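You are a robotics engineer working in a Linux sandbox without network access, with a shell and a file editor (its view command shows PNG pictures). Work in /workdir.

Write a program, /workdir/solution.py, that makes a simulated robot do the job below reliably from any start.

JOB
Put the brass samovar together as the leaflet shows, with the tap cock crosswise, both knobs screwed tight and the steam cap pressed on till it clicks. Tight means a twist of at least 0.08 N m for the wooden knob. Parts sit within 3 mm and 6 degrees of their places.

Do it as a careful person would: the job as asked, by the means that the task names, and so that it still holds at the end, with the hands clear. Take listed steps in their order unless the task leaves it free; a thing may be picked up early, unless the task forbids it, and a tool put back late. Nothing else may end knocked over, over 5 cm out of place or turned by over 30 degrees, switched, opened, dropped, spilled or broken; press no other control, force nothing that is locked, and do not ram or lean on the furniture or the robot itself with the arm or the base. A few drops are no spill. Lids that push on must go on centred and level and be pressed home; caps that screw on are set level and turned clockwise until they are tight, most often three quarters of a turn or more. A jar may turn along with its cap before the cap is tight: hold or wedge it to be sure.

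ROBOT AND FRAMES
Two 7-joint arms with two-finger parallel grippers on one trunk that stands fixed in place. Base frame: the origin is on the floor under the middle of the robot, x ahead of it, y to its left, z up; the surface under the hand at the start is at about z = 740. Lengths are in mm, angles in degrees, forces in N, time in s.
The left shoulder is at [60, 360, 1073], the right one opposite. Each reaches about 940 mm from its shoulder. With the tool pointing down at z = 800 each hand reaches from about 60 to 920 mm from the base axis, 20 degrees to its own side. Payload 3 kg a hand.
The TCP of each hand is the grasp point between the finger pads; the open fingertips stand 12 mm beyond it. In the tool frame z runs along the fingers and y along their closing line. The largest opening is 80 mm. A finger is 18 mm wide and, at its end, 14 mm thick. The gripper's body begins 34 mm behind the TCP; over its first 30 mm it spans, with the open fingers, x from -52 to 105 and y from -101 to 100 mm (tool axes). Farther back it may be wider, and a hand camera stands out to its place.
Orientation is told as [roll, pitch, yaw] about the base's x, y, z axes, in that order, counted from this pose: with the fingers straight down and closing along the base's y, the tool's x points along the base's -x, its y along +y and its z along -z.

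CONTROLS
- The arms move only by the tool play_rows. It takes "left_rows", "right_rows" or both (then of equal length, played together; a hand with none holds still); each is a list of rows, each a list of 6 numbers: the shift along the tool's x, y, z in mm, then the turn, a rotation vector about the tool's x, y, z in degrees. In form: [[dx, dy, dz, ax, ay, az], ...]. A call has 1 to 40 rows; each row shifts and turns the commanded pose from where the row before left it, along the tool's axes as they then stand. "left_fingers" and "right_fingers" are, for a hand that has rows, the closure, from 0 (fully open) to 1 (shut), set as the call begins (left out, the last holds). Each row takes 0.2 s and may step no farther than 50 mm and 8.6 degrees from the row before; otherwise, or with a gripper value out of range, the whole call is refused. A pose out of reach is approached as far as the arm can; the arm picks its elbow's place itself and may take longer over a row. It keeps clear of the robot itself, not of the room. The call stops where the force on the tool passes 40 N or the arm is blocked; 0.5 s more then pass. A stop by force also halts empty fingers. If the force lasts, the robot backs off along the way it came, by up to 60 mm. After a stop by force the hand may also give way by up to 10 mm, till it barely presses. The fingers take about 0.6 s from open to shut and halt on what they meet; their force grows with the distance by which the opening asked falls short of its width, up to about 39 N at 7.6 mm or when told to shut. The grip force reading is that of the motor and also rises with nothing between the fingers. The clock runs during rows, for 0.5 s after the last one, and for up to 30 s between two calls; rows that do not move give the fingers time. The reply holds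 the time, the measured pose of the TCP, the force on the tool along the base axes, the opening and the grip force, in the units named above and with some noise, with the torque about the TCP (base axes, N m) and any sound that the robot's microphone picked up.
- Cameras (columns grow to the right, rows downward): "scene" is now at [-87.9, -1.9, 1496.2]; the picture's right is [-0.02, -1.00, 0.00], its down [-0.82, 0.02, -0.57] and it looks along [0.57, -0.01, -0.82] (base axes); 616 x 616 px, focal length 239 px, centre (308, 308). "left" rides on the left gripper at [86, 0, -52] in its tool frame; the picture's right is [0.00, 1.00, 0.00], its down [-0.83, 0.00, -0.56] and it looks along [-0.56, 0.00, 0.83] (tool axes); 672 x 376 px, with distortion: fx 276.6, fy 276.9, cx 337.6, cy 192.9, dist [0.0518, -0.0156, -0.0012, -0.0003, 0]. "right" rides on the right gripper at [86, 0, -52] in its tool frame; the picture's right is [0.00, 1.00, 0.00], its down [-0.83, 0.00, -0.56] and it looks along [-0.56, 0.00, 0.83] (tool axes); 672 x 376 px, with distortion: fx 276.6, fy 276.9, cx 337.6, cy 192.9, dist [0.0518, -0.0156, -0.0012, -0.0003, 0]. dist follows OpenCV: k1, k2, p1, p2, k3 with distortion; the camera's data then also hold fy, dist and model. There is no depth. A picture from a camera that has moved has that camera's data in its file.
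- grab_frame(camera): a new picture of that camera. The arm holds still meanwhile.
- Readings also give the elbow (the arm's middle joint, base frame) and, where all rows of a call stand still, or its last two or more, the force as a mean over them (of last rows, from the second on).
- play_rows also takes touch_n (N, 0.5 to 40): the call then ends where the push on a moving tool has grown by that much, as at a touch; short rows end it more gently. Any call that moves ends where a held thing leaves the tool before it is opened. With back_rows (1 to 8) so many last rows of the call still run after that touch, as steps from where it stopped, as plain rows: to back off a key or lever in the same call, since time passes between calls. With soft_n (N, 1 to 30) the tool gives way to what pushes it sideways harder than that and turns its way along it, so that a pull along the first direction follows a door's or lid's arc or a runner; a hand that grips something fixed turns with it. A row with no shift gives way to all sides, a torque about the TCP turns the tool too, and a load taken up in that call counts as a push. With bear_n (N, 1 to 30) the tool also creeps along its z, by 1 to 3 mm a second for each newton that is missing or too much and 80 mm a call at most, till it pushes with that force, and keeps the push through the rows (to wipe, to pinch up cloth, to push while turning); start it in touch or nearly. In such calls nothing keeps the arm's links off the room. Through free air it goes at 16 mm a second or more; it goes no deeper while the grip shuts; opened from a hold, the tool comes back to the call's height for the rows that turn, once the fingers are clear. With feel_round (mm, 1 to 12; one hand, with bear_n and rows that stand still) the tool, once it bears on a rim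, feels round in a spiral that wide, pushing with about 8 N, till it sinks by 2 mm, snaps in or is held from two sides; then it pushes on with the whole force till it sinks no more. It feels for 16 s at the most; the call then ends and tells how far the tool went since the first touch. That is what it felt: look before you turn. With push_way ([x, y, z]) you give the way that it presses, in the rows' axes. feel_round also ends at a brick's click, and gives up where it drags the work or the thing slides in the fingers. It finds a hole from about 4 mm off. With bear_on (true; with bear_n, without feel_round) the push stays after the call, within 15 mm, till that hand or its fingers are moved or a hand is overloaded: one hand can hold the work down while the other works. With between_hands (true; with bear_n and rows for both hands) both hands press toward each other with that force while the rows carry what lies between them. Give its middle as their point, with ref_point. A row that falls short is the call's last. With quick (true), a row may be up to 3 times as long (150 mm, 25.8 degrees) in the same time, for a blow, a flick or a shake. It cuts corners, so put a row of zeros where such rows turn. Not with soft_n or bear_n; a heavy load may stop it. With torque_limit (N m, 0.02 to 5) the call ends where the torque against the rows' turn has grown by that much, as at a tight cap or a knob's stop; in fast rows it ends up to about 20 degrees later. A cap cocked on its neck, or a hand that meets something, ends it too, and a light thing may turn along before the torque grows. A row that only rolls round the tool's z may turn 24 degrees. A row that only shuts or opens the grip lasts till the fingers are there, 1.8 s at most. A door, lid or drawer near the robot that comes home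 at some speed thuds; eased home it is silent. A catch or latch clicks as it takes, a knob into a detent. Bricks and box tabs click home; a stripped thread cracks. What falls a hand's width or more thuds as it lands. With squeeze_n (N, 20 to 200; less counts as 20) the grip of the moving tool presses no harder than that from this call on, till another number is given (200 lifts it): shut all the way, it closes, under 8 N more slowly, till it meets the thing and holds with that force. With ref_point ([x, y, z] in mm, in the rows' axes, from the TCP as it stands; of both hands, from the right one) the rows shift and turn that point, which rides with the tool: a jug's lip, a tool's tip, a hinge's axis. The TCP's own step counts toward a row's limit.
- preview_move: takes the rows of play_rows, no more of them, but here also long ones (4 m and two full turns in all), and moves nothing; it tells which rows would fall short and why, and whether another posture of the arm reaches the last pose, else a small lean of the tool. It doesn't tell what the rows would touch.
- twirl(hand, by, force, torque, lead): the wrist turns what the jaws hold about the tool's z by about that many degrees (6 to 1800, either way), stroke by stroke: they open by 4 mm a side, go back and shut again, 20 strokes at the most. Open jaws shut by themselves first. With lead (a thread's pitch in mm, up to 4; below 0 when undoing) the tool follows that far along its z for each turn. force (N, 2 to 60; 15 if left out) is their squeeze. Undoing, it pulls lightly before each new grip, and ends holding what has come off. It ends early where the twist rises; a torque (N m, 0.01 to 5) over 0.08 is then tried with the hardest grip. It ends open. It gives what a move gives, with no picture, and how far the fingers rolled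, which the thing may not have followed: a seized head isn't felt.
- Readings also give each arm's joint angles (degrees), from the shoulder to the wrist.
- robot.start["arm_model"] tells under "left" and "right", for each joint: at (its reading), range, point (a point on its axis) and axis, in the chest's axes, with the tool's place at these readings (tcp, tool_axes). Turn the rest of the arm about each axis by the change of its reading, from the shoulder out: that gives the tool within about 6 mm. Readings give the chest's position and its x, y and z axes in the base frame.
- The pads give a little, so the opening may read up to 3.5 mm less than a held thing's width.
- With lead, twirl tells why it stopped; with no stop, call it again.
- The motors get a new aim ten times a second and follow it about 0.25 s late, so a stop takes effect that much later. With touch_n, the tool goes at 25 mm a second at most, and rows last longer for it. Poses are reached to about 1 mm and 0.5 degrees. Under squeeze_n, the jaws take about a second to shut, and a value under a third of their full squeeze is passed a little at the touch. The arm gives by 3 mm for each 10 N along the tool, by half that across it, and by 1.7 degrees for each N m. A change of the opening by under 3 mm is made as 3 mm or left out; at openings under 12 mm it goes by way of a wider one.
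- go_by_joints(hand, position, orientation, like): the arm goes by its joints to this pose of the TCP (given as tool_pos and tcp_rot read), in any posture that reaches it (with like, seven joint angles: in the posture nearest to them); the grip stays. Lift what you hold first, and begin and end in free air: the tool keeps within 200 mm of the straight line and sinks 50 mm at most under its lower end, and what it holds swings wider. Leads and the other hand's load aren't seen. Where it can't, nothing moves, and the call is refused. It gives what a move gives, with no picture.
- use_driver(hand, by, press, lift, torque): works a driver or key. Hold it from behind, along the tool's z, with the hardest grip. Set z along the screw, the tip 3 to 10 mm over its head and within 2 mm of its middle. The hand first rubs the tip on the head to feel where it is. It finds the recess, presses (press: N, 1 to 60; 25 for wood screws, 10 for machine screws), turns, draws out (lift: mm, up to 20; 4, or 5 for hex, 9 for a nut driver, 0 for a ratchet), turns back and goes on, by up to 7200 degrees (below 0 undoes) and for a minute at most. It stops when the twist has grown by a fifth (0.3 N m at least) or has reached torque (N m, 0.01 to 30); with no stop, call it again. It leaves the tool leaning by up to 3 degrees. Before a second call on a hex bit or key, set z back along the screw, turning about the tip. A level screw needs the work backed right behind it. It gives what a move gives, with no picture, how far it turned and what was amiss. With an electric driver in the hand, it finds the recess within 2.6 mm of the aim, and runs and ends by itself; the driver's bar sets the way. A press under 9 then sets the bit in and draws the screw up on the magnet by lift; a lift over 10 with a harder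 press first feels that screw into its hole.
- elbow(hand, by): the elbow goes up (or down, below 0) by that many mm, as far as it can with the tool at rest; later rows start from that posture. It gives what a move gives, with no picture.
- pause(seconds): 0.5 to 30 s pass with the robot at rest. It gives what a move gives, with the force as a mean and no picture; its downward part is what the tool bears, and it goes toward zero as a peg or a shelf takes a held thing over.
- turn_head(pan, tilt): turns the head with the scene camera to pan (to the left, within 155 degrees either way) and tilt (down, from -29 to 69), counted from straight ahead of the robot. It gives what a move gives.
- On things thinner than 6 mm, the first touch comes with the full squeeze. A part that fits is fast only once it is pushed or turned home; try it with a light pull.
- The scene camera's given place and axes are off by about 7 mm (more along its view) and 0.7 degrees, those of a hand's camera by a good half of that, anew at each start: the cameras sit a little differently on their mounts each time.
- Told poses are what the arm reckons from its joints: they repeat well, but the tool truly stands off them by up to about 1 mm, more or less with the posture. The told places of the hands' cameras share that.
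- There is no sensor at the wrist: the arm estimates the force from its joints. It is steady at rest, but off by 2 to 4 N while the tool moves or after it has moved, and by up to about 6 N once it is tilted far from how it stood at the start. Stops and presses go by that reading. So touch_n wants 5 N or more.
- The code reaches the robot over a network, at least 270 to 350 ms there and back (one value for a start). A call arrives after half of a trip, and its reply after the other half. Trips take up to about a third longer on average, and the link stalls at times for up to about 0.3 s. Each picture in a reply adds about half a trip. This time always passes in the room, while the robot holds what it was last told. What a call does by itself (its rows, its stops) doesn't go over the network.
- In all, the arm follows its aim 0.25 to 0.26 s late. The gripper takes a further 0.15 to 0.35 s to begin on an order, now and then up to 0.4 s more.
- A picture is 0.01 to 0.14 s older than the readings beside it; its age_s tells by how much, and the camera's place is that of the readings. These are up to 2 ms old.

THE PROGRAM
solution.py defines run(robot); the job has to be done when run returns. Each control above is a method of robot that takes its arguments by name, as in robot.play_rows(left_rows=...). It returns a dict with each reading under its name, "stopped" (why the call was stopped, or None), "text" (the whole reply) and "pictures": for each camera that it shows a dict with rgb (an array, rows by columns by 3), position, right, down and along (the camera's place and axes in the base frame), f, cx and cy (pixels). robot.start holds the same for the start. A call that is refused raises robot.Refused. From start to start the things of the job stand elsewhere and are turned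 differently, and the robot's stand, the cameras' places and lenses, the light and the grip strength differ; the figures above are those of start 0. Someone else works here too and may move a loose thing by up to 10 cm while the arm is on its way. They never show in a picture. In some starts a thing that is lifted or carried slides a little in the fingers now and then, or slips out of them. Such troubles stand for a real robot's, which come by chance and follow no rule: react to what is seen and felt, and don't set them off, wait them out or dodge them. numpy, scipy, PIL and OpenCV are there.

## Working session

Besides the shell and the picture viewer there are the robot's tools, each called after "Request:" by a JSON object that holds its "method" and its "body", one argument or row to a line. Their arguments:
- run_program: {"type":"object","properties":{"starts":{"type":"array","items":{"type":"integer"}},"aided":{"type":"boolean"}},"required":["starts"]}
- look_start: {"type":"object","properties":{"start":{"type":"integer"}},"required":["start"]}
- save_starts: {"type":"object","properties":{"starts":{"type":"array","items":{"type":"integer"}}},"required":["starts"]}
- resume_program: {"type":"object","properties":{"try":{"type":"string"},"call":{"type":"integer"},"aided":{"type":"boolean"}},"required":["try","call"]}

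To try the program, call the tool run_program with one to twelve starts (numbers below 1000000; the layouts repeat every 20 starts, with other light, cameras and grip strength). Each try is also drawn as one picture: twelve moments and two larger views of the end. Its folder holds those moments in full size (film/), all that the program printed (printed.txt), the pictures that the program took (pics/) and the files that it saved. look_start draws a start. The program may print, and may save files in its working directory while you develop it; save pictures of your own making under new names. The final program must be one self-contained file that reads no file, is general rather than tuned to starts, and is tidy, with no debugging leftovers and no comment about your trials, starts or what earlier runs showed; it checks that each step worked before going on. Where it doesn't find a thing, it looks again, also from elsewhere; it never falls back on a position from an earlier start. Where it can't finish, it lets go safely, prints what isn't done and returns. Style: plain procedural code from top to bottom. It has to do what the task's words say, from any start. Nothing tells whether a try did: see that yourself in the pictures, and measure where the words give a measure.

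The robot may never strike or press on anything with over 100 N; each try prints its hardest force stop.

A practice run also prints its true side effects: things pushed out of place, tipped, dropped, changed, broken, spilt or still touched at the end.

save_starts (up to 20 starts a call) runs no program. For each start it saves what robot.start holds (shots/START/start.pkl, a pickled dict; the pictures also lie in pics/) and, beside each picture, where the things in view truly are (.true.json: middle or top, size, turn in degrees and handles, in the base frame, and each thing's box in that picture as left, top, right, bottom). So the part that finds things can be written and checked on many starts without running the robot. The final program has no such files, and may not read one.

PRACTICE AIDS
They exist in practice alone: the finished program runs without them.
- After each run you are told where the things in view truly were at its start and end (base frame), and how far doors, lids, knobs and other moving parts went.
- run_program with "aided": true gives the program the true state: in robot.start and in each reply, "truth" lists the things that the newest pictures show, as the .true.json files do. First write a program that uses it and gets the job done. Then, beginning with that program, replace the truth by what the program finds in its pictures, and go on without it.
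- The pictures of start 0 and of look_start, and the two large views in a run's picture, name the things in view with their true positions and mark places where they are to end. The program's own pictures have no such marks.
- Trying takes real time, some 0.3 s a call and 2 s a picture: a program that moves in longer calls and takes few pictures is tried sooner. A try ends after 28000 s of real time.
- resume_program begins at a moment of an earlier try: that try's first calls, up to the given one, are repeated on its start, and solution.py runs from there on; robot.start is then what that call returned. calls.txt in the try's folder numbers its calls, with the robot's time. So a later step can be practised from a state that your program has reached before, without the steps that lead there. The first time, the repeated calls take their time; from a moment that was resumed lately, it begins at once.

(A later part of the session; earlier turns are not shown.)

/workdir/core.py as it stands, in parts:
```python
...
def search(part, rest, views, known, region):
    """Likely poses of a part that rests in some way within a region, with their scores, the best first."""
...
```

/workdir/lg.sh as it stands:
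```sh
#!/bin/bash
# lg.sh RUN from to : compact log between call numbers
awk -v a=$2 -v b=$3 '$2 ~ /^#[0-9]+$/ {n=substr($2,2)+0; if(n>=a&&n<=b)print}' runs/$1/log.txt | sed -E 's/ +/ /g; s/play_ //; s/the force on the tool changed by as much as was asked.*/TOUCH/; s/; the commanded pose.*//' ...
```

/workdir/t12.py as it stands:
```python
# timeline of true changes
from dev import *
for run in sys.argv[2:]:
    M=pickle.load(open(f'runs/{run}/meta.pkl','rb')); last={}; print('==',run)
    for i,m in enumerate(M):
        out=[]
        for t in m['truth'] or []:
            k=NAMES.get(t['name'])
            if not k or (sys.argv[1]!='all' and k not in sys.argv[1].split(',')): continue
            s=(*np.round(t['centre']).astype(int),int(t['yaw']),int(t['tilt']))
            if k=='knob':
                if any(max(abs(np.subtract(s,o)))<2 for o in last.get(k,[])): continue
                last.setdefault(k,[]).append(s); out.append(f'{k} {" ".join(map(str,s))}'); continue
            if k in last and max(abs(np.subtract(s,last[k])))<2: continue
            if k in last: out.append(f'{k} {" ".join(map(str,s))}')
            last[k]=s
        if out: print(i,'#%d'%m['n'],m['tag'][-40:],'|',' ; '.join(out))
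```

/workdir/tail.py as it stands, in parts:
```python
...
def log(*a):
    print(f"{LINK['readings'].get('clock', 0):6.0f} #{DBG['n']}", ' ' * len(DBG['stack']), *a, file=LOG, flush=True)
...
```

```bash
cd /workdir && ./lg.sh 028_start168 235 300 220 | grep -v -E "identify"
```

```text
 653 #235 . r 10 {'right_fingers': 0.0} <458.2 0.1 969.2 y131.9 l0.3> F [-1.5 -1. 0. ] o 79.9 j [48, -5, 90] 90 
 653 #236 snap 66 right
 659 #237 . r 24 {'right_fingers': 0.0} <458.3 0.1 968.8 y-47.8 l0.1> F [-1.2 0.9 0.4] o 79.9 j [36, 6, -90] -90 
 659 #238 snap 67 right
 659 #238 refine 2 cock 0.64 <458.3 -0.4 824.7 y-0.0 l1.0> d[-0.1 0.1 -1.3] boiler 0.59 <581.6 -0.9 792.9 y179.9 l0.0> d[ 0.2 0.1 -1.1]
 659 #238 <inspect (True True)
 659 #238 >fit lid
 659 #238 >find_seat right lid
 663 #239 . r 6 {'right_fingers': 0.0} <582.1 -1.2 1028.0 y-55.7 l0.2> F [-0.9 -1.1 0.8] o 79.9 j [36, -2, -90] -90 
 663 #240 snap 68 right
 669 #241 . r 24 {'right_fingers': 0.0} <580.7 -0.4 1027.5 y124.4 l0.1> F [ 0.6 -0.8 0.2] o 79.9 j [54, -21, 85] 90 
 669 #242 snap 69 right
 669 #242 refine 2 boiler 0.57 <581.3 -0.7 792.9 y179.9 l0.0> d[-0.3 0.3 -1.1]
 669 #242 refine 2 ('chimney',) boiler 0.92 <581.2 -0.5 792.7 y179.9 l0.0> d[-0.1 0.2 -0.3]
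 669 #242 <find_seat <581.2 -0.5 913.0 y-177.6 l0.0>
 669 #242 >locate right lid
 674 #243 . r 17 {'right_fingers': 0.0} <662.6 -439.7 839.3 y82.5 l0.1> F [-0.9 -0.9 1.5] o 79.9 j [23, -32, 72] 90 
 674 #244 snap 70 right
 680 #245 . r 24 {'right_fingers': 0.0} <661.5 -439.6 839.5 y-97.3 l0.3> F [-1.7 -0.7 0.4] o 79.9 j [-9, 2, -89] -90 
 680 #246 snap 71 right
 680 #246 refine 2 lid 0.35 <661.1 -439.4 740.0 y0.0 l0.0> d[ 0.2 0.6 -0. ]
 680 #246 refine 2 lid 0.36 <661.3 -439.4 739.5 y0.0 l0.0> d[-0. 0.1 -0.5]
 680 #246 >turn_lid <661.3 -439.4 740.0 y0.0 l0.0> {..} (view view)
 680 #246 refine 2 ('stud',) lid 0.41 <661.3 -439.4 740.0 y90.4 l0.0> d[0. 0. 0.]
 680 #246 <turn_lid <661.3 -439.4 740.0 y90.4 l0.0>
 680 #246 >pick right lid <0.0 0.0 31.0 y75.0 l0.0> 55.60
 680 #246 >grasp right lid <0.0 0.0 31.0 y75.0 l0.0> 55.60
 685 #247 . r 15 {'right_fingers': 0.14250000000000007} <661.5 -439.5 826.2 y165.3 l0.2> F [-1.2 -0.5 0.4] o 68.9 j [9, -16, -3] 7 
 685 #248 snap 72 right
 685 #248 refine 1 lid 0.82 <660.8 -439.6 740.3 y90.4 l0.0> d[-0.5 -0.2 0.3]
 689 #249 . r 12 {'touch_n': 8} <661.4 -439.4 775.0 y165.4 l0.2> F [-1.4 -0.9 0.1] o 68.9 j [7, -14, -4] 7 
 689 #249 >squeeze right lid <661.3 -439.4 740.0 y90.4 l0.0> <0.0 0.0 31.0 y75.0 l0.0> 55.60
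 690 #250 . r 2 <661.8 -439.2 771.1 y165.4 l0.2> F [-2.5 0.1 0.1] o 68.9 j [7, -14, -5] 7 
 693 #251 . r 2 {'right_fingers': 1.0} <661.8 -438.8 771.0 y165.4 l0.2> F [-0.9 -0.5 -0.1] o 55.3 j [7, -14, -4] 7 
 694 #252 . r 4 <662.4 -438.5 796.1 y165.4 l0.2> F [-0.4 -0.5 -2.5] o 55.3 j [8, -15, -3] 7 
 694 #252 >insert right lid <581.2 -0.5 913.0 y-177.6 l0.0>
 694 #252 >hover right <581.2 -0.5 913.0 y-177.6 l0.0> 51
 701 #253 . r 31 <581.6 -0.4 1025.2 y-102.7 l0.2> F [-0.6 -0.6 -1.9] o 54.6 j [32, 3, -42] -43 
 704 #254 . r 9 {'touch_n': 7} <581.0 -0.4 994.8 y-102.8 l0.2> F [-0.2 0.3 -1.1] o 54.6 j [32, 3, -42] -43 
 705 #255 . r 2 <581.1 -0.4 994.8 y-102.8 l0.2> F [-0.3 0.2 -1. ] o 54.6 j [32, 3, -42] -43 
 705 #255 >lower right <581.2 -0.5 913.0 y-177.6 l0.0> 6
 711 #256 . r 30 {'touch_n': 6} <581.7 -0.5 950.5 y-102.3 l0.3> F [-0.7 0.3 0.7] o 54.6 j [31, 4, -42] -43 {'stopped': "stopped in row 26 (right hand): TOUCH
 711 #256 <lower 6.45
 712 #257 . r 2 <581.8 -0.2 953.2 y-102.8 l0.2> F [-1.1 -0.4 -1.9] o 54.6 j [32, 3, -42] -43 
 714 #258 . r 2 <581.8 -0.2 953.5 y-102.8 l0.2> F [-1.2 -0.9 -2. ] o 54.6 j [32, 3, -42] -43 
 714 #258 >lower right <582.4 -0.5 913.0 y-177.6 l0.0> 6
 716 #259 . r 9 {'touch_n': 6} <582.4 0.0 950.6 y-102.7 l0.1> F [-1. -2. 1.3] o 54.6 j [31, 3, -42] -43 {'stopped': "stopped in row 4 (right hand): TOUCH
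 716 #259 <lower 6.55
 717 #260 . r 2 <581.7 -1.3 953.1 y-102.7 l0.4> F [-1. 0.5 -1.9] o 54.6 j [31, 4, -42] -43 
 718 #261 . r 2 <582.1 -0.3 953.6 y-102.7 l0.4> F [-0.5 -1. -1.9] o 54.6 j [31, 4, -42] -43 
 719 #262 . r 2 <582.1 0.8 953.9 y-102.7 l0.2> F [-0.5 -0.9 -0.9] o 54.6 j [32, 4, -42] -43 
 719 #262 >lower right <581.8 0.6 913.0 y-177.6 l0.0> 6
 721 #263 . r 9 {'touch_n': 6} <581.9 0.9 950.2 y-102.7 l0.2> F [-1.3 -1.8 1. ] o 54.6 j [31, 4, -41] -43 {'stopped': "stopped in row 5 (right hand): TOUCH
 721 #263 <lower 6.15
 722 #264 . r 2 <581.7 0.4 952.6 y-102.2 l0.3> F [-2. -2.2 -1.5] o 54.6 j [31, 4, -42] -43 
 724 #265 . r 2 <581.1 0.5 953.6 y-102.7 l0.2> F [-1.5 -1.5 -1.4] o 54.6 j [31, 4, -41] -43 
 724 #265 >lower right <580.6 0.6 913.0 y-177.6 l0.0> 6
 725 #266 . r 9 {'touch_n': 6} <581.1 0.3 950.2 y-102.7 l0.2> F [-0.8 -0.9 0.6] o 54.6 j [31, 4, -41] -43 {'stopped': "stopped in row 5 (right hand): TOUCH
 725 #266 <lower 6.15
 727 #267 . r 2 <580.3 0.1 952.1 y-102.7 l0.3> F [ 0.2 0.5 -1.4] o 54.6 j [31, 4, -42] -43 
 728 #268 . r 2 <580.2 -0.1 953.5 y-102.7 l0.3> F [ 0.7 0.8 -1.1] o 54.6 j [31, 4, -42] -43 
 728 #268 >lower right <580.0 -0.5 913.0 y-177.6 l0.0> 6
 730 #269 . r 9 {'touch_n': 6} <580.3 -0.3 950.3 y-102.7 l0.4> F [ 0.4 1.5 -0.9] o 54.6 j [31, 4, -42] -43 {'stopped': "stopped in row 5 (right hand): TOUCH
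 730 #269 <lower 6.25
 731 #270 . r 2 <579.7 -0.8 952.6 y-102.2 l0.3> F [ 0.1 1.4 -1.2] o 54.6 j [31, 4, -42] -43 
 732 #271 . r 2 <579.9 -1.7 953.2 y-102.7 l0.2> F [-1. 1.5 -1.1] o 54.6 j [31, 4, -42] -43 
 734 #272 . r 2 <581.1 -1.2 954.0 y-102.7 l0.1> F [-1.1 1.7 -0.8] o 54.6 j [31, 4, -42] -43 
 735 #273 . r 2 <580.3 -1.2 953.2 y-102.7 l0.1> F [-0.9 0.6 -1.2] o 54.6 j [31, 4, -42] -43 
 735 #273 >lower right <580.6 -1.5 913.0 y-177.6 l0.0> 6
 736 #274 . r 9 {'touch_n': 6} <581.1 -1.0 950.1 y-102.7 l0.1> F [-1. 1.3 -1.6] o 54.6 j [31, 4, -42] -43 {'stopped': "stopped in row 5 (right hand): TOUCH
 736 #274 <lower 6.05
 738 #275 . r 2 <580.1 -1.7 952.7 y-102.7 l0.1> F [ 0.1 1.7 -1.7] o 54.6 j [31, 4, -42] -43 
 739 #276 . r 2 <581.7 -1.5 953.3 y-102.7 l0.1> F [-0.8 1.5 -1.1] o 54.6 j [31, 4, -42] -43 
 739 #276 >lower right <581.8 -1.5 913.0 y-177.6 l0.0> 6
 741 #277 . r 9 {'touch_n': 6} <581.7 -1.3 950.0 y-102.7 l0.1> F [-0.3 0.9 -1.3] o 54.6 j [31, 4, -42] -43 {'stopped': "stopped in row 5 (right hand): TOUCH
 741 #277 <lower 5.95
 742 #278 . r 2 <581.8 -1.8 952.7 y-102.7 l0.1> F [ 0.4 2.5 -1.8] o 54.6 j [31, 4, -42] -43 
 743 #279 . r 2 <582.8 -0.7 953.2 y-102.7 l0.1> F [-0.8 0.3 -2.1] o 54.6 j [31, 4, -42] -43 
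 744 #280 . r 2 <583.1 -0.3 952.8 y-102.7 l0.1> F [-2.8 0.3 -1.5] o 54.6 j [31, 4, -42] -43 
 744 #280 >lower right <583.6 -0.5 913.0 y-177.6 l0.0> 6
 746 #281 . r 9 {'touch_n': 6} <582.8 -0.4 950.0 y-102.7 l0.1> F [-1. 0.5 -0.8] o 54.6 j [31, 4, -42] -43 {'stopped': "stopped in row 5 (right hand): TOUCH
 746 #281 <lower 5.95
 748 #282 . r 2 <583.3 -0.7 951.8 y-102.2 l0.2> F [-2.5 2.4 -3.2] o 54.6 j [31, 4, -42] -43 
 749 #283 . r 2 <583.5 0.1 952.8 y-102.7 l0.2> F [-3. 0.2 -3.4] o 54.6 j [31, 4, -41] -43 
 750 #284 . r 2 <583.2 0.4 952.8 y-102.7 l0.2> F [-2. -0.7 -3.5] o 54.6 j [31, 4, -41] -43 
 750 #284 >lower right <583.1 0.9 913.0 y-177.6 l0.0> 6
 752 #285 . r 9 {'touch_n': 6} <583.1 0.6 950.0 y-102.7 l0.3> F [-2.4 -0.5 -1.1] o 54.6 j [31, 4, -41] -43 {'stopped': "stopped in row 4 (right hand): TOUCH
 752 #285 <lower 5.95
 753 #286 . r 2 <583.5 1.1 953.1 y-102.6 l0.3> F [-2.8 -0.8 -2.7] o 54.6 j [31, 4, -42] -43 
 754 #287 . r 2 <582.5 1.9 953.7 y-102.7 l0.3> F [-1.3 -1.8 -2.5] o 54.6 j [31, 4, -42] -43 
 756 #288 . r 2 <582.2 1.5 953.2 y-102.7 l0.2> F [-1.1 -2. -1.5] o 54.6 j [31, 4, -41] -43 
 756 #288 >lower right <581.9 1.8 913.0 y-177.6 l0.0> 6
 757 #289 . r 9 {'touch_n': 6} <582.3 1.3 949.9 y-102.6 l0.1> F [-0.7 -1.7 0.4] o 54.6 j [31, 4, -41] -43 {'stopped': "stopped in row 5 (right hand): TOUCH
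 757 #289 <lower 5.85
 758 #290 . r 2 <582.1 2.0 952.6 y-102.7 l0.2> F [-0.7 -2.2 -2.4] o 54.6 j [31, 4, -41] -42 
 760 #291 . r 2 <580.8 1.8 953.3 y-102.6 l0.3> F [ 0.7 -1.5 -1.1] o 54.6 j [31, 4, -41] -43 
 760 #291 >lower right <580.4 1.8 913.0 y-177.6 l0.0> 6
 762 #292 . r 9 {'touch_n': 6} <581.2 1.5 950.1 y-102.8 l0.2> F [-1.3 -3.1 0.2] o 54.6 j [31, 4, -41] -42 {'stopped': "stopped in row 4 (right hand): TOUCH
 762 #292 <lower 6.05
 763 #293 . r 2 <579.9 2.7 953.1 y-102.2 l0.3> F [ 0.4 -1. -2.2] o 54.6 j [31, 4, -41] -43 
 764 #294 . r 2 <579.0 1.1 952.9 y-102.2 l0.2> F [ 0.7 -0.7 -2.5] o 54.6 j [31, 4, -42] -43 
 765 #295 . r 2 <579.2 1.0 953.3 y-102.7 l0.2> F [ 0.3 -1.2 -2.3] o 54.6 j [31, 4, -41] -43 
 765 #295 >lower right <579.2 0.9 913.0 y-177.6 l0.0> 6
 767 #296 . r 9 {'touch_n': 6} <579.7 1.1 949.9 y-102.7 l0.2> F [ 0.2 -0.5 -1.7] o 54.6 j [31, 4, -41] -43 {'stopped': "stopped in row 5 (right hand): TOUCH
 767 #296 <lower 5.85
 768 #297 . r 2 <578.8 1.2 952.6 y-102.7 l0.4> F [ 1.1 -1.1 -2.3] o 54.6 j [31, 4, -41] -42 
 770 #298 . r 2 <578.1 -0.3 952.8 y-102.7 l0.4> F [ 1.3 0.5 -1.6] o 54.6 j [31, 4, -41] -43 
 771 #299 . r 2 <578.1 -0.1 953.2 y-102.7 l0.2> F [ 1.3 -0.2 -2.5] o 54.6 j [31, 4, -41] -42 
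 771 #299 >lower right <578.8 -0.5 913.0 y-177.6 l0.0> 6
 773 #300 . r 9 {'touch_n': 6} <578.6 -0.1 950.1 y-102.7 l0.6> F [ 1.5 0.3 -1.1] o 54.6 j [31, 4, -41] -42 {'stopped': "stopped in row 5 (right hand): TOUCH
 773 #300 <lower 6.05
```

```bash
cd /workdir && ./lg.sh 028_start168 362 470 200 | grep -v -E "identify|refine|snap" | cut -c1-200 | head -170
```

```text
 861 #362 . r 2 <583.0 -4.0 952.4 y-102.6 l0.0> F [-2. 0.7 -1.6] o 54.6 j [29, 6, -41] -43 
 862 #363 . r 2 <583.8 -3.5 952.6 y-102.6 l0.0> F [-2.3 0.3 -1.8] o 54.6 j [29, 6, -41] -43 
 862 #363 >lower right <583.4 -3.3 913.0 y-177.6 l0.0> 6
 864 #364 . r 9 {'touch_n': 6} <582.7 -2.8 949.1 y-102.6 l0.1> F [-2.4 0.6 -1.4] o 54.6 j [29, 6, -41] -43 {'stopped': "stopped in row 5 (right hand): TOUCH
 864 #364 <lower 5.05
 865 #365 . r 2 <583.7 -4.1 951.9 y-102.6 l0.1> F [-2.8 1.5 -2.8] o 54.6 j [29, 6, -42] -43 
 866 #366 . r 2 <585.2 -2.5 952.8 y-102.6 l0.1> F [-3.4 -0.1 -2.4] o 54.6 j [29, 6, -41] -43 
 868 #367 . r 2 <584.8 -2.2 952.6 y-102.6 l0.0> F [-3.1 0. -1.9] o 54.6 j [29, 6, -41] -43 
 868 #367 >lower right <584.4 -2.0 913.0 y-177.6 l0.0> 6
 870 #368 . r 9 {'touch_n': 6} <583.9 -1.3 949.1 y-102.6 l0.3> F [-2.6 0.3 -0.7] o 54.6 j [29, 6, -42] -43 {'stopped': "stopped in row 4 (right hand): TOUCH
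 870 #368 <lower 5.05
 871 #369 . r 2 <585.1 -3.2 951.4 y-102.6 l0.4> F [-3. 0.8 -1.9] o 54.6 j [29, 6, -41] -43 
 871 #369 !TROUBLE the lid does not go into its place
 871 #369 !TROUBLE the lid does not go into its place
 871 #369 !TROUBLE the lid does not go into its place
 871 #369 >let_go
 873 #370 . pause r 0 {'seconds': 1.5} <585.2 -3.1 951.4 y-102.6 l0.4> F [-2.9 0.8 -2.2] o 54.6 j [29, 6, -41] -43 
 875 #371 . r 7 <585.3 -3.7 1006.7 y-102.6 l0.9> F [-1.3 -1.4 -2.9] o 54.6 j [29, 6, -41] -43 
 875 #371 >set_aside right 27
 875 #371 >set_down right <720.0 -240.0 740.0 y90.0 l0.0> 27
 881 #372 . r 24 <721.9 -240.1 807.3 y165.5 l0.3> F [-1.6 -1.3 -1.7] o 54.6 j [19, -10, 19] 25 
 881 #372 >lower right <720.0 -240.0 740.0 y90.0 l0.0>
 886 #373 . r 23 {'touch_n': 6} <720.8 -240.4 775.9 y165.0 l0.3> F [-1.4 0.3 -1.3] o 54.6 j [19, -9, 19] 25 {'stopped': "stopped in row 19 (right hand): TOUCH
 886 #373 <lower 4.85
 886 #373 >release right
 888 #374 . r 2 {'right_fingers': 0.15500000000000003} <720.9 -240.5 776.0 y165.0 l0.3> F [-1.6 0.4 0.2] o 67.7 j [19, -9, 19] 25 
 889 #375 . r 4 <720.1 -240.9 821.1 y165.0 l0.4> F [-0.8 -0.6 0.8] o 67.7 j [19, -10, 20] 25 
 894 #376 . r 20 {'right_fingers': 0.0} <429.0 -518.7 1079.8 y179.7 l0.1> F [-1.7 -0.1 0.5] o 79.6 j [4, -25, -12] -23 
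 894 #376 >take_stock
 898 #377 . l 12 {'left_fingers': 0.0} <429.7 130.1 1073.7 y180.0 l10.0> F [-2.2 1.6 -0.9] o 80.1 j [2, 26, 22] 29 
 901 #379 . l 7 {'left_fingers': 0.0} <629.9 130.2 1074.8 y179.8 l4.8> F [-1.8 2.7 -1.6] o 80.1 j [0, 24, 25] 21 
 904 #381 . l 9 {'left_fingers': 0.0} <629.5 419.7 1075.1 y179.9 l4.8> F [-1.4 0.6 -1.7] o 80.1 j [-17, 11, -5] -6 
 907 #383 . l 6 {'left_fingers': 0.0} <429.8 419.2 1075.1 y-179.9 l9.9> F [-2.1 0.8 -2.4] o 80.1 j [-21, 11, -12] -8 
 909 #385 . l 5 {'left_fingers': 0.0} <429.4 519.9 1080.6 y179.9 l0.1> F [-1.1 0.5 -0.7] o 80.1 j [-25, 2, -24] -24 
 912 #386 . r 12 {'right_fingers': 0.0} <430.5 -129.5 1077.1 y179.7 l10.1> F [-0.7 -0.7 1.8] o 79.6 j [24, 5, 27] 29 
 915 #388 . r 7 {'right_fingers': 0.0} <630.6 -130.0 1073.8 y-179.8 l5.2> F [-1.1 -1. -0.6] o 79.6 j [20, 2, 21] 21 
 919 #390 . r 10 {'right_fingers': 0.0} <629.9 -420.0 1074.2 y179.8 l4.7> F [-0.6 -0.7 0.4] o 79.6 j [3, -9, -6] -6 
 922 #392 . r 6 {'right_fingers': 0.0} <430.2 -420.2 1074.2 y179.8 l10.0> F [-1.8 -0.6 0. ] o 79.6 j [4, -12, -4] -8 
 924 #394 . r 5 {'right_fingers': 0.0} <430.5 -520.6 1080.2 y-179.9 l0.1> F [-1.4 -0.1 0.7] o 79.6 j [-1, -20, -15] -23 
 924 #394 >find_samovar [8]
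 924 #394 >assemble
 924 #394 >fit lid
 924 #394 >find_seat right lid
 945 #395 . r 19 {'right_fingers': 0.0} <579.2 -0.0 1028.3 y-55.5 l0.1> F [-2.4 0.3 -0.5] o 79.6 j [32, 3, -89] -90 
 951 #397 . r 24 {'right_fingers': 0.0} <581.7 -0.7 1028.3 y124.6 l0.2> F [-1.2 -2. -0.3] o 79.6 j [52, -19, 86] 90 
 951 #398 <find_seat <581.8 -1.1 913.0 y-178.2 l0.0>
 951 #398 >locate right lid
 955 #399 . r 13 {'right_fingers': 0.0} <722.4 -239.6 838.6 y100.4 l0.1> F [-1.5 -1.7 -0.7] o 79.6 j [30, -23, 77] 90 
 962 #401 . r 24 {'right_fingers': 0.0} <721.2 -240.8 840.1 y-79.5 l0.2> F [-1.3 -1.3 -1.1] o 79.6 j [1, 10, -85] -90 
 962 #402 >turn_lid <720.1 -240.2 740.0 y0.0 l0.0> {..} (view view)
 962 #402 <turn_lid <720.1 -240.2 740.0 y85.7 l0.0>
 962 #402 >pick right lid <0.0 0.0 31.0 y60.0 l0.0> 55.60
 962 #402 >grasp right lid <0.0 0.0 31.0 y60.0 l0.0> 55.60
 968 #403 . r 19 {'right_fingers': 0.14250000000000007} <720.2 -240.5 825.5 y145.7 l0.1> F [-0.4 -1.5 -0.8] o 68.7 j [22, -14, 36] 45 
 972 #405 . r 12 {'touch_n': 8} <720.3 -240.5 775.0 y145.8 l0.1> F [-0.1 -0.5 0.5] o 68.7 j [21, -12, 36] 44 
 972 #405 >squeeze right lid <720.1 -240.2 740.0 y85.7 l0.0> <0.0 0.0 31.0 y60.0 l0.0> 55.60
 973 #406 . r 2 <720.1 -240.3 771.0 y145.8 l0.1> F [0.3 0. 1.4] o 68.7 j [21, -12, 36] 44 
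 975 #407 . r 2 {'right_fingers': 1.0} <720.1 -240.3 771.1 y145.8 l0.1> F [-0.1 0.5 1.7] o 55.1 j [21, -12, 36] 44 
 977 #408 . r 4 <720.1 -239.8 796.2 y145.8 l0.1> F [-1.2 0.4 -2. ] o 55.1 j [22, -13, 36] 45 
 977 #408 >insert right lid <581.8 -1.1 913.0 y-178.2 l0.0>
 977 #408 >hover right <581.8 -1.1 913.0 y-178.2 l0.0> 51
 983 #409 . r 24 <580.6 -0.7 1024.4 y-118.4 l0.2> F [-0.6 0. -1.1] o 55.1 j [32, 2, -26] -27 
 985 #410 . r 9 {'touch_n': 7} <581.1 -1.3 994.4 y-117.9 l0.2> F [-1.4 -0.5 -0.6] o 55.1 j [32, 3, -27] -27 
 986 #411 . r 2 <581.2 -1.3 994.8 y-117.9 l0.2> F [-1.2 -0.5 -0.6] o 55.1 j [32, 3, -27] -27 
 986 #411 >lower right <581.8 -1.1 913.0 y-178.2 l0.0> 6
 993 #412 . r 30 {'touch_n': 6} <582.3 -1.4 943.6 y-117.9 l0.0> F [-0.4 -1.2 1.3] o 55.1 j [32, 3, -27] -28 {'stopped': "stopped in row 29 (right hand): TOUCH
 993 #412 <lower -0.44
 993 #412 >release right
 995 #413 . r 2 {'right_fingers': 0.14875000000000005} <581.4 -1.2 943.8 y-117.9 l0.0> F [-0.4 -1.2 1.7] o 68.2 j [32, 3, -27] -28 
 997 #414 . r 4 <582.3 -1.4 988.2 y-117.9 l0.0> F [-0.9 -0.6 -1.5] o 68.2 j [32, 3, -27] -28 
 997 #414 >put_right right lid
 997 #414 >inspect right lid
 1000 #415 . r 10 {'right_fingers': 0.0} <581.8 -1.5 1012.1 y-55.8 l0.1> F [-1.5 -0.9 -0.1] o 80.1 j [24, 11, -87] -90 
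 1006 #417 . r 24 {'right_fingers': 0.0} <582.1 -1.4 1012.2 y124.2 l0.2> F [-1.8 -1.7 -0.8] o 80.1 j [44, -10, 88] 90 
 1006 #418 <inspect (True True)
 1006 #418 >fit knob 1
 1006 #418 >find_seat right knob 1
 1008 #419 . r 4 {'right_fingers': 0.0} <583.6 -59.4 1005.3 y119.7 l0.2> F [-0.7 -1.2 0.3] o 80.1 j [41, -12, 88] 90 
 1015 #421 . r 24 {'right_fingers': 0.0} <583.5 -59.1 1005.1 y-60.2 l0.1> F [-1.4 -1.3 -0.8] o 80.1 j [23, 7, -89] -90 
 1015 #422 <find_seat <584.1 -59.7 924.0 y-177.4 l0.0>
 1015 #422 >locate right knob 1
 1020 #423 . r 17 {'right_fingers': 0.0} <498.4 -459.6 843.7 y-103.0 l0.4> F [-1.7 0. 0.5] o 80.1 j [4, -16, -95] -90 
 1026 #425 . r 24 {'right_fingers': 0.0} <498.6 -459.4 843.9 y77.3 l0.2> F [-1.2 -1.5 -0.3] o 80.1 j [32, -41, 75] 90 
 1026 #426 >pick right knob 1 <0.0 0.0 31.0 y-120.0 l0.0> 19.20
 1026 #426 >grasp right knob 1 <0.0 0.0 31.0 y-120.0 l0.0> 19.20
 1033 #427 . r 23 {'right_fingers': 0.5974999999999999} <499.1 -459.7 825.9 y-119.7 l0.1> F [-2.5 0.3 -0.2] o 32.3 j [2, -14, -80] -73 
 1036 #429 . r 12 {'touch_n': 8} <499.5 -459.3 774.9 y-119.8 l0.1> F [-1.3 -1.4 0.4] o 32.3 j [1, -10, -85] -73 
 1036 #429 >squeeze right knob 1 <499.7 -459.5 740.0 y0.2 l0.0> <0.0 0.0 31.0 y-120.0 l0.0> 19.20
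 1038 #430 . r 2 <499.6 -459.2 771.3 y-119.8 l0.1> F [-1.4 -1.8 0.2] o 32.3 j [0, -10, -85] -73 
 1039 #431 . r 2 {'right_fingers': 1.0} <499.6 -459.2 771.3 y-119.8 l0.1> F [-1.2 -1.9 0.3] o 19.6 j [0, -10, -85] -73 
 1041 #432 . r 4 <499.9 -459.2 796.0 y-119.8 l0.2> F [ 0.3 -0.9 -2.4] o 19.6 j [2, -13, -83] -73 
 1041 #432 >insert right knob 1 <584.1 -59.7 924.0 y17.6 l0.0>
 1041 #432 >hover right <584.1 -59.7 924.0 y17.6 l0.0> 17
 1048 #433 . r 30 <583.8 -59.6 1002.4 y-102.2 l0.1> F [-0.9 -1.6 -0.3] o 19.6 j [26, 4, -47] -48 
 1051 #434 . r 9 {'touch_n': 7} <583.8 -59.7 971.5 y-102.2 l0.1> F [-0.3 -1.7 0.6] o 19.4 j [26, 4, -47] -48 
 1052 #435 . r 2 <583.8 -59.7 971.8 y-102.8 l0.1> F [-1. -0.6 1. ] o 19.4 j [26, 4, -47] -47 
 1053 #436 . r 2 <583.8 -59.8 971.7 y-102.2 l0.1> F [-0.9 -0.7 1.3] o 19.4 j [26, 4, -47] -48 
 1053 #436 >lower right <584.1 -59.7 924.0 y17.6 l0.0> 6
 1056 #437 . r 13 {'touch_n': 6} <583.8 -59.8 961.4 y-102.3 l0.1> F [-0.8 0. -0.4] o 19.4 j [29, 1, -48] -48 {'stopped': "stopped in row 10 (right hand): TOUCH
 1056 #437 <lower 6.45
 1056 #437 >screw_tight right
 1084 #438 . twirl r 0 {'by': 360, 'force': 15, 'torque': 0.13, 'lead': 0.8} <583.8 -60.1 961.3 y-102.5 l0.5> F [-0.9 -1. 0.9] o 31.6 j [21, 9, -46] -48 {'fingers rolled': 360.0, 'strokes': 4} 
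 1085 #439 . r 2 <583.8 -60.1 961.3 y-102.5 l0.5> F [-0.9 -1. 1. ] o 31.6 j [21, 9, -46] -48 
 1086 #440 . r 2 <583.8 -60.0 961.3 y-102.5 l0.1> F [-1. -0.8 1.2] o 31.6 j [21, 9, -46] -48 
 1108 #441 . twirl r 0 {'by': 360, 'force': 15, 'torque': 0.13, 'lead': 0.8} <584.2 -59.7 958.1 y-72.6 l0.2> F [-0.7 -0.6 0.7] o 0.2 j [16, 15, -74] -78 {'stopped': 'the grip shut on nothing', 'heard'
 1108 #441 <screw_tight False
 1108 #441 >release right
 1109 #442 . r 2 {'right_fingers': 0.835} <584.2 -59.7 958.1 y-72.6 l0.2> F [-0.6 -0.6 0.9] o 13.1 j [16, 15, -74] -78 
 1111 #443 . r 5 <584.0 -59.3 1003.1 y-72.6 l0.2> F [-0.2 -1.8 -0.6] o 13.1 j [15, 16, -75] -78 
 1111 #443 >put_right right knob 1
 1111 #443 >inspect right knob 1
 1113 #444 . r 4 {'right_fingers': 0.0} <583.8 -60.2 1027.9 y-60.2 l0.2> F [-2.7 -0.1 -0.6] o 80.1 j [14, 17, -87] -90 
 1119 #446 . r 24 {'right_fingers': 0.0} <583.8 -59.1 1028.2 y119.8 l0.1> F [-0.2 -2.1 0.1] o 80.1 j [28, 2, 90] 90 
 1122 #448 . r 5 {'right_fingers': 0.0} <583.9 -60.5 1028.3 y150.0 l0.0> F [-2.2 0.3 0.2] o 80.1 j [25, 5, 60] 60 
 1126 #450 . r 9 {'right_fingers': 0.0} <584.3 -60.0 1028.3 y-150.4 l0.1> F [-0.1 -0.4 0.3] o 80.1 j [20, 10, 2] 0 
 1129 #452 . r 9 {'right_fingers': 0.0} <584.0 -59.6 1028.6 y-90.0 l0.3> F [-0.3 -0.5 -0.6] o 80.1 j [15, 16, -58] -60 
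 1129 #453 !TROUBLE the knob 1 is not on the lid
 1129 #453 !TROUBLE the knob 1 is not on the lid
 1129 #453 !TROUBLE the knob 1 is not on the lid
 1129 #453 !TROUBLE the knob 1 is not on the lid
 1129 #453 >let_go
 1133 #454 . pause r 0 {'seconds': 1.5} <584.2 -59.5 1028.4 y-90.1 l0.3> F [-0.4 -0.6 -0.9] o 80.1 j [15, 16, -58] -60 
 1136 #455 . r 7 <584.7 -59.1 1083.7 y-90.1 l0.3> F [-0.8 -0.5 -0.3] o 80.1 j [15, 16, -58] -60 
 1140 #456 . r 16 {'right_fingers': 0.0} <429.8 -520.3 1079.4 y179.8 l0.2> F [-1. 0.5 0.2] o 80.1 j [-15, -8, -20] -23 
 1140 #456 >take_stock
 1143 #457 . l 12 {'left_fingers': 0.0} <429.4 129.5 1075.9 y-180.0 l10.3> F [-0.6 2.3 -0.3] o 80.1 j [-6, 33, 20] 29 
 1146 #459 . l 6 {'left_fingers': 0.0} <630.1 130.4 1074.9 y179.9 l5.1> F [-1. 3.2 -1.6] o 80.1 j [-7, 32, 26] 21 
 1149 #461 . l 9 {'left_fingers': 0.0} <629.7 420.2 1075.2 y179.8 l5.0> F [-2. -0.2 -2. ] o 80.1 j [-24, 19, -4] -6 
 1152 #463 . l 6 {'left_fingers': 0.0} <429.9 419.7 1075.2 y180.0 l9.9> F [ 0.5 1.2 -0.7] o 80.1 j [-27, 17, -14] -8 
 1154 #465 . l 5 {'left_fingers': 0.0} <429.7 520.1 1080.8 y179.8 l0.3> F [-1.3 0.9 -2. ] o 80.1 j [-31, 7, -26] -23 
 1157 #466 . r 12 {'right_fingers': 0.0} <429.1 -129.6 1074.3 y-179.8 l9.9> F [-1.3 0.4 1.4] o 80.1 j [6, 22, 23] 29 
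 1160 #468 . r 6 {'right_fingers': 0.0} <629.9 -130.1 1074.6 y179.8 l4.9> F [-1.9 -1.2 0.1] o 80.1 j [4, 20, 24] 22 
 1163 #470 . r 9 {'right_fingers': 0.0} <629.7 -420.5 1074.6 y179.8 l4.8> F [-1.2 0.4 2. ] o 80.1 j [-13, 7, -5] -6 
```

```bash
cd /workdir && python3 t12.py lid,boiler,foot 028_start168 | head -60
```

```text
== 028_start168
21 #61 _site:/rearrange:crown/locate:left,crown | lid 661 -439 754 -179 0
35 #135 take_stock: | foot 648 52 771 50 0
46 #167 assemble:/fit:grate/find_seat:left,grate | foot 581 0 771 21 0
56 #208 ut_right:left,boiler/inspect:left,boiler | boiler 541 0 878 -90 0
73 #379 take_stock: | boiler 542 4 878 -97 0 ; lid 720 -240 754 176 0
86 #417 id/put_right:right,lid/inspect:right,lid | lid 581 -2 927 -87 0
93 #446 _right:right,knob 1/inspect:right,knob 1 | boiler 537 -23 879 -82 8 ; lid 575 -26 930 -60 8
```

```bash
cd /workdir && ./lg.sh 028_start168 437 443 900 | grep -v -E "identify|refine|snap"; cat runs/028_start168/printed.txt; ls runs/028_start168; sed -n 436,446p runs/028_start168/calls.txt
```

```text
 1056 #437 . r 13 {'touch_n': 6} <583.8 -59.8 961.4 y-102.3 l0.1> F [-0.8 0. -0.4] o 19.4 j [29, 1, -48] -48 {'stopped': "stopped in row 10 (right hand): TOUCH
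 1056 #437 <lower 6.45
 1056 #437 >screw_tight right
 1084 #438 . twirl r 0 {'by': 360, 'force': 15, 'torque': 0.13, 'lead': 0.8} <583.8 -60.1 961.3 y-102.5 l0.5> F [-0.9 -1. 0.9] o 31.6 j [21, 9, -46] -48 {'fingers rolled': 360.0, 'strokes': 4} 
 1085 #439 . r 2 <583.8 -60.1 961.3 y-102.5 l0.5> F [-0.9 -1. 1. ] o 31.6 j [21, 9, -46] -48 
 1086 #440 . r 2 <583.8 -60.0 961.3 y-102.5 l0.1> F [-1. -0.8 1.2] o 31.6 j [21, 9, -46] -48 
 1108 #441 . twirl r 0 {'by': 360, 'force': 15, 'torque': 0.13, 'lead': 0.8} <584.2 -59.7 958.1 y-72.6 l0.2> F [-0.7 -0.6 0.7] o 0.2 j [16, 15, -74] -78 {'stopped': 'the grip shut on nothing', 'heard': 'thud', 'fingers rolled': 150.0, 'strokes': 2} clock: 1107.5
 1108 #441 <screw_tight False
 1108 #441 >release right
 1109 #442 . r 2 {'right_fingers': 0.835} <584.2 -59.7 958.1 y-72.6 l0.2> F [-0.6 -0.6 0.9] o 13.1 j [16, 15, -74] -78 
 1111 #443 . r 5 <584.0 -59.3 1003.1 y-72.6 l0.2> F [-0.2 -1.8 -0.6] o 13.1 j [15, 16, -75] -78 
 1111 #443 >put_right right knob 1
 1111 #443 >inspect right knob 1
the left hand was stopped on its way (stopped in row 6 (left hand): the held thing left the tool; the commanded pose is now the measured one)
the lid does not go into its place
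the knob 1 is not on the lid
the knob 1 is not on the lid
the knob 1 is not on the lid
the knob 1 is not on the lid
the knob 1 is not on the lid
not done: cock, lid, knob 1, knob 2, cap, crown, teapot, teapot lid
END 9 1477.3 real 1820
calls.txt
film
film.png
log.txt
meta.pkl
pics
printed.txt
room.pkl
solution.py
436 1053.1 s play_rows
437 1055.9 s play_rows
438 1083.9 s twirl
439 1085.2 s play_rows
440 1086.4 s play_rows
441 1107.5 s twirl
442 1109.4 s play_rows
443 1111.3 s play_rows
444 1113.0 s play_rows
445 1113.3 s grab_frame
446 1119.1 s play_rows
```

```bash
cd /workdir && ./lg.sh 028_start168 415 453 150 | grep snap; cat v1.py
```

```text
 1000 #416 snap 86 right
 1006 #418 snap 87 right
 1008 #420 snap 88 right
 1015 #422 snap 89 right
 1020 #424 snap 90 right
 1026 #426 snap 91 right
 1033 #428 snap 92 right
 1113 #445 snap 93 right
 1119 #447 snap 94 right
 1122 #449 snap 95 right
 1126 #451 snap 96 right
 1129 #453 snap 97 right
from dev import *
run=sys.argv[1]; M=metas(run); ims=[]
for i in map(int,sys.argv[2:]):
    m=M[i]; v=view_of(run,m)
    im=cv2.rotate(np.ascontiguousarray(v['picture']['rgb'][:,:,::-1]),cv2.ROTATE_180); cv2.putText(im,f"{i} {m['tag'][-50:]}",(3,14),0,0.45,(0,255,255),1)
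    ims.append(im)
while len(ims)%2: ims.append(0*ims[0])
cv2.imwrite('/tmp/m.png',np.vstack([np.hstack(ims[i:i+2]) for i in range(0,len(ims),2)]))
```

```bash
cd /workdir && python3 v1.py 028_start168 86 88 90 92 93 94
```

```text
(no output)
```

View /tmp/m.png

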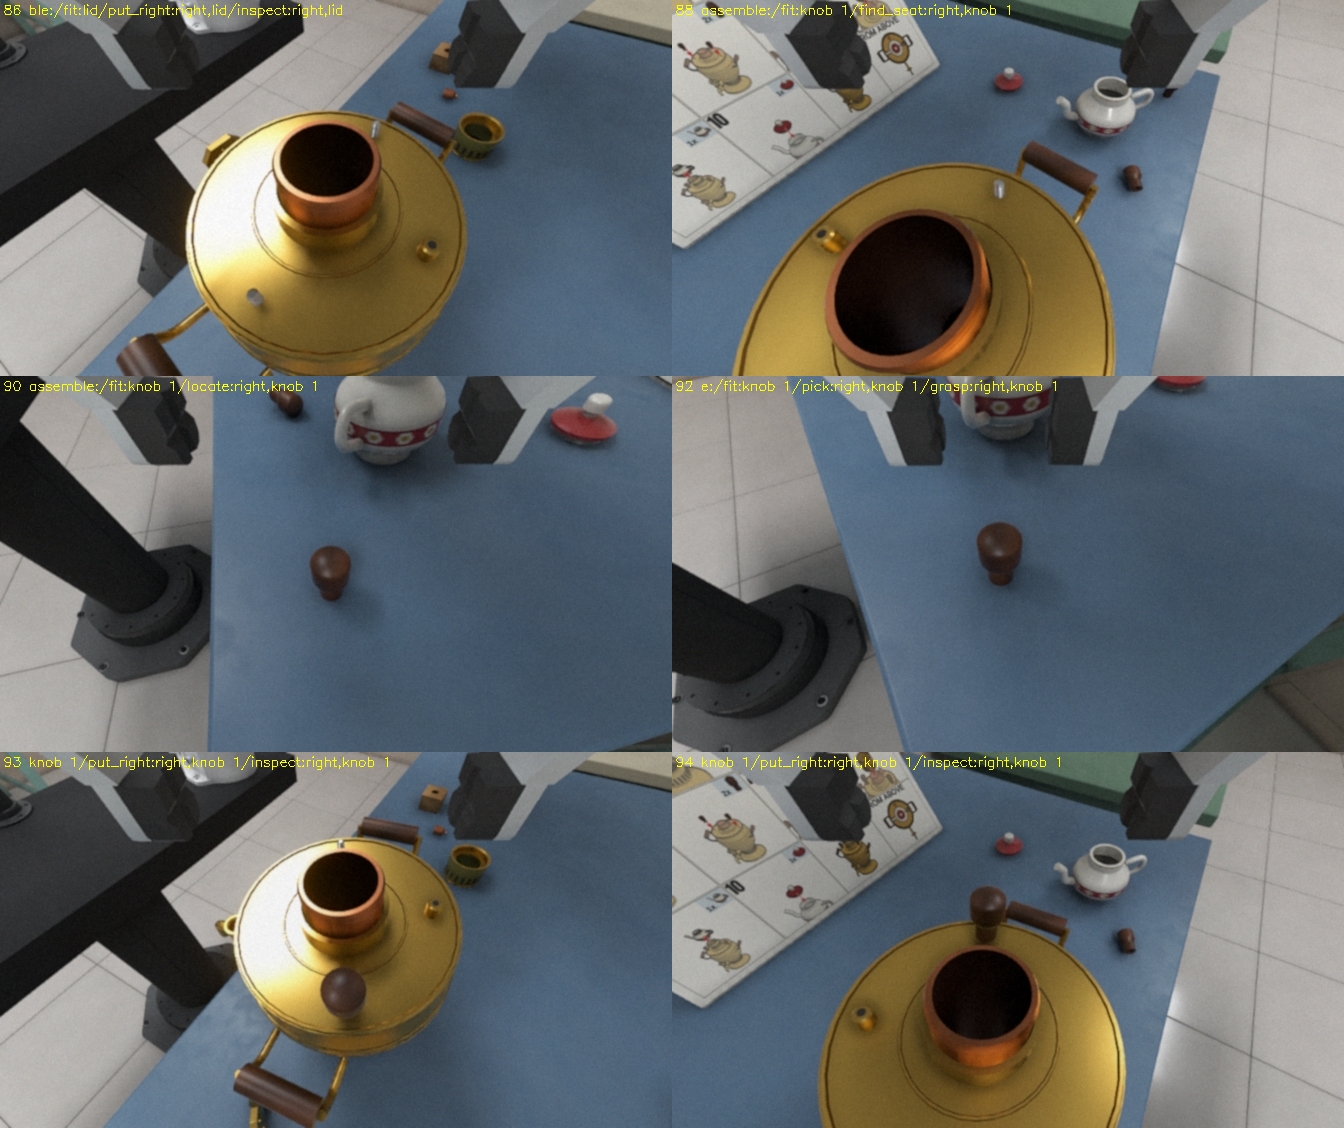

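```bash
cd /workdir && cat > t30.py <<'EOF'
import re,sys,glob
for run in sorted(glob.glob('runs/02[178]_start*')):
    L=open(run+'/log.txt').read().splitlines()
    out=None
    for i,l in enumerate(L):
        if '>screw_tight' in l:
            low=[x for x in L[max(0,i-4):i] if '<lower' in x]
            goal=[x for x in L[max(0,i-6):i] if '>lower' in x]
            out=[run[5:], low[-1].split()[-1] if low else '-']
        elif out is not None and 'twirl' in l:
            m=re.search(r'<(\S+) (\S+) (\S+) y(\S+) l(\S+)> F \[(.*?)\]',l)
            r=re.search(r"fingers rolled': (\S+),",l)
            out.append(f"{m.group(3)}({float(m.group(6).split()[2]):.0f})"+('' if r and r.group(1)=='360.0' else '/'+(r.group(1) if r else '?')))
        elif out is not None and '<screw_tight' in l:
            print(*out,l.split()[-1]); out=None
EOF
head -c 600 runs/028_start168/log.txt; python3 t30.py
```

```text
     0 #0  >take_stock
     4 #1     . play_ r 14 {'right_fingers': 0.0} <429.4 -520.5 1080.1 y180.0 l0.1> F [-0.8  0.   0.1] o 80.1 j [-8, -14, -18] -24  
     6 #2     . play_ l 8 {'left_fingers': 0.0} <429.7 130.0 1075.0 y179.9 l9.9> F [-1.4  3.  -1. ] o 80.1 j [12, 16, 24] 29  
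     6 #3   snap 0 left
     9 #4     . play_ l 6 {'left_fingers': 0.0} <630.3 130.4 1074.5 y179.9 l5.0> F [-0.4  1.7  0.4] o 80.1 j [9, 14, 23] 21  
     9 #5   snap 1 left
    12 #6     . play_ l 9 {'left_fingers': 0.0} <629.6 420.4 1074.2 y179.9 l5.0> F [0.7 2.9 0.3] o 80.1 j [-8, 2, -6] -6  
    12 #7   snap 2 l021_start137 9.21 963.6(0) 963.1(0) 961.6(-1) 959.8(-1) 959.2(-0) 958.1(0) 958.0(-0)/174.0 True
021_start137 5.52 960.3(-0) 959.8(0) 959.5(1) 958.8(-0) 958.6(-0) 957.7(-0)/323.0 True
021_start138 7.49 961.6(0) 961.1(1) 960.3(2) 959.0(-0) 958.0(-1) 957.1(0)/312.0 True
021_start138 7.34 961.4(-1) 960.8(0) 960.2(1) 959.1(1) 958.2(1) 958.4(0)/341.0 True
021_start139 - 959.8(-2) 959.8(-0) 959.4(-0) 958.4(0) 957.2(-0) 956.7(-1)/341.0 True
021_start139 4.73 958.9(1) 958.4(1) 957.4(-1) 956.8(1) 956.6(1) 956.6(-1)/323.0 True
021_start140 4.70 958.9(-2) 958.3(0) 957.2(-0) 956.4(-1) 955.8(-1) 955.1(-1) 955.0(-0)/2.0 True
021_start140 4.71 959.1(-0) 958.4(-1) 956.8(-0) 956.2(-1) 955.2(-0) 954.2(-2) 954.5(-2)/9.0 True
021_start141 4.31 958.3(-0) 957.1(-1) 956.6(-2) 955.8(-0) 954.9(2) 954.1(-0)/333.0 True
021_start141 4.20 958.7(0) 957.9(1) 957.4(0) 956.9(0) 956.1(0) 954.9(-0)/333.0 True
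021_start142 4.61 958.5(0) 957.8(0) 956.5(0) 956.1(0) 954.9(-1) 955.0(-0)/333.0 True
021_start142 5.29 959.2(1) 958.1(-1) 956.8(-0) 956.5(0) 956.0(-0) 954.9(-2)/317.0 True
021_start143 4.67 958.7(-0) 958.4(0) 957.4(1) 956.2(1) 955.7(0) 954.5(0) 954.7(1)/2.0 True
021_start143 5.40 958.9(-1) 957.6(-1) 956.2(-0) 955.2(-0) 955.1(-1) 953.9(-1)/329.0 True
021_start145 4.70 959.3(0) 958.6(-1) 957.8(0) 957.0(0) 955.3(2) 954.2(0)/332.0 True
021_start145 4.94 959.6(-0) 958.5(0) 956.8(1) 955.7(1) 954.6(-0) 953.0(1)/341.0 True
021_start146 4.74 958.8(1) 958.2(1) 957.0(0) 955.8(-1) 955.1(-0) 953.6(1)/350.0 True
021_start146 6.90 961.5(0) 960.7(-0) 959.0(-1) 958.3(0) 957.3(0) 956.5(-1)/324.0 True
021_start150 4.85 958.5(0) 956.8(1) 956.6(1) 955.6(0) 953.9(1) 953.1(0)/347.0 True
021_start150 4.58 958.6(0) 957.7(0) 956.6(0) 955.8(1) 954.6(2) 954.0(2)/332.0 True
021_start152 6.52 961.1(0) 959.9(1) 959.3(2) 958.8(2) 957.4(0) 956.5(2)/341.0 True
021_start152 5.44 959.3(1) 958.4(1) 957.8(1) 957.1(1) 956.6(1) 955.2(1)/341.0 True
027_start160 7.79 962.5(-0) 961.9(-1) 961.4(-0) 960.7(0) 958.9(0) 957.7(-1)/324.0 True
027_start160 5.37 959.7(-0) 958.9(-1) 957.9(-2) 957.9(-2) 957.5(-0) 957.3(-2) 957.5(-0)/2.0 True
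027_start161 4.58 959.9(0) 960.0(-1) 960.6(0) 960.1(-1) 960.5(-1) 961.1(-2) 962.0(-2)/32.0 True
027_start161 4.85 959.5(-2) 959.8(-1) 959.6(-1) 959.4(-2) 960.0(-1) 960.0(-2)/338.0 True
027_start162 5.34 959.2(1) 958.8(0) 957.6(-2) 957.2(-0) 955.8(-1) 954.5(1)/302.0 True
027_start162 4.50 958.5(1) 958.2(-0) 957.9(1) 957.7(0) 957.1(-1) 957.0(1)/324.0 True
027_start163 4.72 959.3(3) 958.8(1) 957.2(2) 956.1(1) 955.3(4) 955.0(2)/341.0 True
027_start163 4.54 958.9(1) 957.3(0) 957.2(-0) 956.5(-2) 955.2(-0) 954.0(-2)/333.0 True
027_start164 5.27 959.1(-0) 958.4(-1) 957.1(2) 956.5(-1) 954.9(1) 953.7(-1)/323.0 True
027_start164 4.65 958.4(-3) 957.1(-1) 955.8(-1) 955.4(-0) 954.2(-0) 952.3(-0) 954.3(0)/112.0 False
027_start164 - 954.9(-1)/2.0 True
027_start166 4.97 958.9(-0) 958.5(0) 957.7(0) 955.9(-0) 955.2(0) 954.7(-1)/329.0 True
027_start166 4.69 958.8(0) 957.6(-0) 956.2(1) 955.8(-0) 954.1(-0) 954.1(0)/350.0 True
027_start167 4.56 959.1(-2) 958.4(-2) 957.8(-2) 957.5(-2) 955.4(-0) 955.2(-2)/341.0 True
027_start167 7.85 962.6(-2) 961.6(-2) 961.5(-2) 960.9(-1) 959.6(-2) 958.7(-2)/350.0 True
027_start168 4.30 958.0(-0) 957.2(1) 955.7(0) 954.8(-1) 954.3(-0) 953.8(0)/333.0 True
027_start168 4.94 958.9(-2) 957.0(-2) 956.1(-1) 956.0(-1) 955.1(0) 955.0(-2)/341.0 True
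027_start169 4.77 958.2(0) 957.3(-0) 956.9(-1) 955.7(-1) 954.9(-0) 955.0(0)/350.0 True
027_start169 4.83 959.4(1) 958.4(-2) 957.8(0) 955.5(-0) 955.3(1) 955.2(-0)/333.0 True
027_start171 4.78 959.5(-2) 958.4(-0) 957.2(-1) 956.5(-1) 955.6(-1) 954.7(-2)/333.0 True
027_start171 4.91 958.7(-0) 957.5(-0) 957.2(-1) 956.9(-0) 956.1(-1) 955.7(-0)/347.0 True
028_start165 5.18 959.1(-0) 957.7(-2) 957.1(-2) 955.3(-3) 954.3(-2) 953.5(-2)/341.0 True
028_start165 5.05 958.9(0) 957.3(1) 955.9(2) 955.0(0) 954.4(-1) 952.6(-0) 952.8(1)/2.0 True
028_start168 6.45 961.3(1) 958.1(1)/150.0 False
028_start170 5.16 958.7(-1) 959.4(-0) 959.2(-0) 959.0(-1) 958.4(0) 958.6(-1)/341.0 True
028_start170 4.28 958.9(-0) 957.8(-0) 956.7(-0) 955.6(-0) 954.5(1) 953.1(1) 953.3(-1)/2.0 True
028_start172 5.15 959.1(-1) 957.7(0) 957.1(1) 955.8(1) 954.4(-0) 953.5(-0)/333.0 True
028_start172 4.71 959.5(-1) 958.4(-0) 957.8(0) 957.0(2) 955.3(0) 954.5(-0) 954.9(2)/1.0 True
028_start173 5.06 959.2(1) 958.1(1) 956.2(0) 955.3(1) 955.3(1) 954.8(2)/324.0 True
028_start173 4.99 959.2(-3) 958.2(-2) 956.8(-2) 955.8(-2) 955.0(-1) 954.8(-2)/341.0 True
028_start175 5.04 959.7(-1) 958.7(-1) 957.3(-0) 956.9(-2) 956.9(-1) 955.8(-1)/333.0 True
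028_start175 4.91 959.0(-2) 957.6(-1) 957.2(0) 956.1(-1) 955.1(-0) 954.6(-0)/312.0 True
028_start176 5.04 959.7(-0) 958.5(0) 957.0(-0) 956.2(-0) 954.1(-1) 954.0(-0)/333.0 True
028_start176 5.22 958.7(-0) 957.8(0) 956.5(-1) 955.5(1) 954.5(-1) 954.3(-1)/324.0 True
028_start177 5.25 958.9(1) 958.2(1) 958.2(1) 957.5(1) 957.0(-0) 956.7(2)/333.0 True
028_start177 5.17 959.7(1) 958.8(2) 957.8(2) 956.9(2) 956.0(1) 955.9(1)/324.0 True
028_start178 4.83 959.7(-0) 959.7(-0) 959.6(-2) 959.6(1) 958.5(0) 959.4(0)/333.0 True
028_start178 5.07 960.1(-2) 960.1(0) 959.8(1) 958.9(-0) 958.5(-0) 959.0(-2)/319.0 True
028_start179 4.38 959.0(1) 958.5(-1) 957.4(-0)/266.0 957.5(0) 956.7(-0) 955.2(-0) 955.6(-0)/54.0 True
028_start179 4.77 958.7(1) 958.4(2) 957.8(2) 956.9(2) 956.6(2) 956.9(1)/319.0 True
028_start183 4.94 958.7(1) 958.2(-0) 958.2(-1) 958.0(0) 957.3(-1) 957.7(-1) 957.4(-1)/2.0 True
028_start183 4.78 958.8(1) 957.3(2) 956.5(1) 955.6(2) 954.3(0) 954.2(1) 954.8(1)/32.0 True
```

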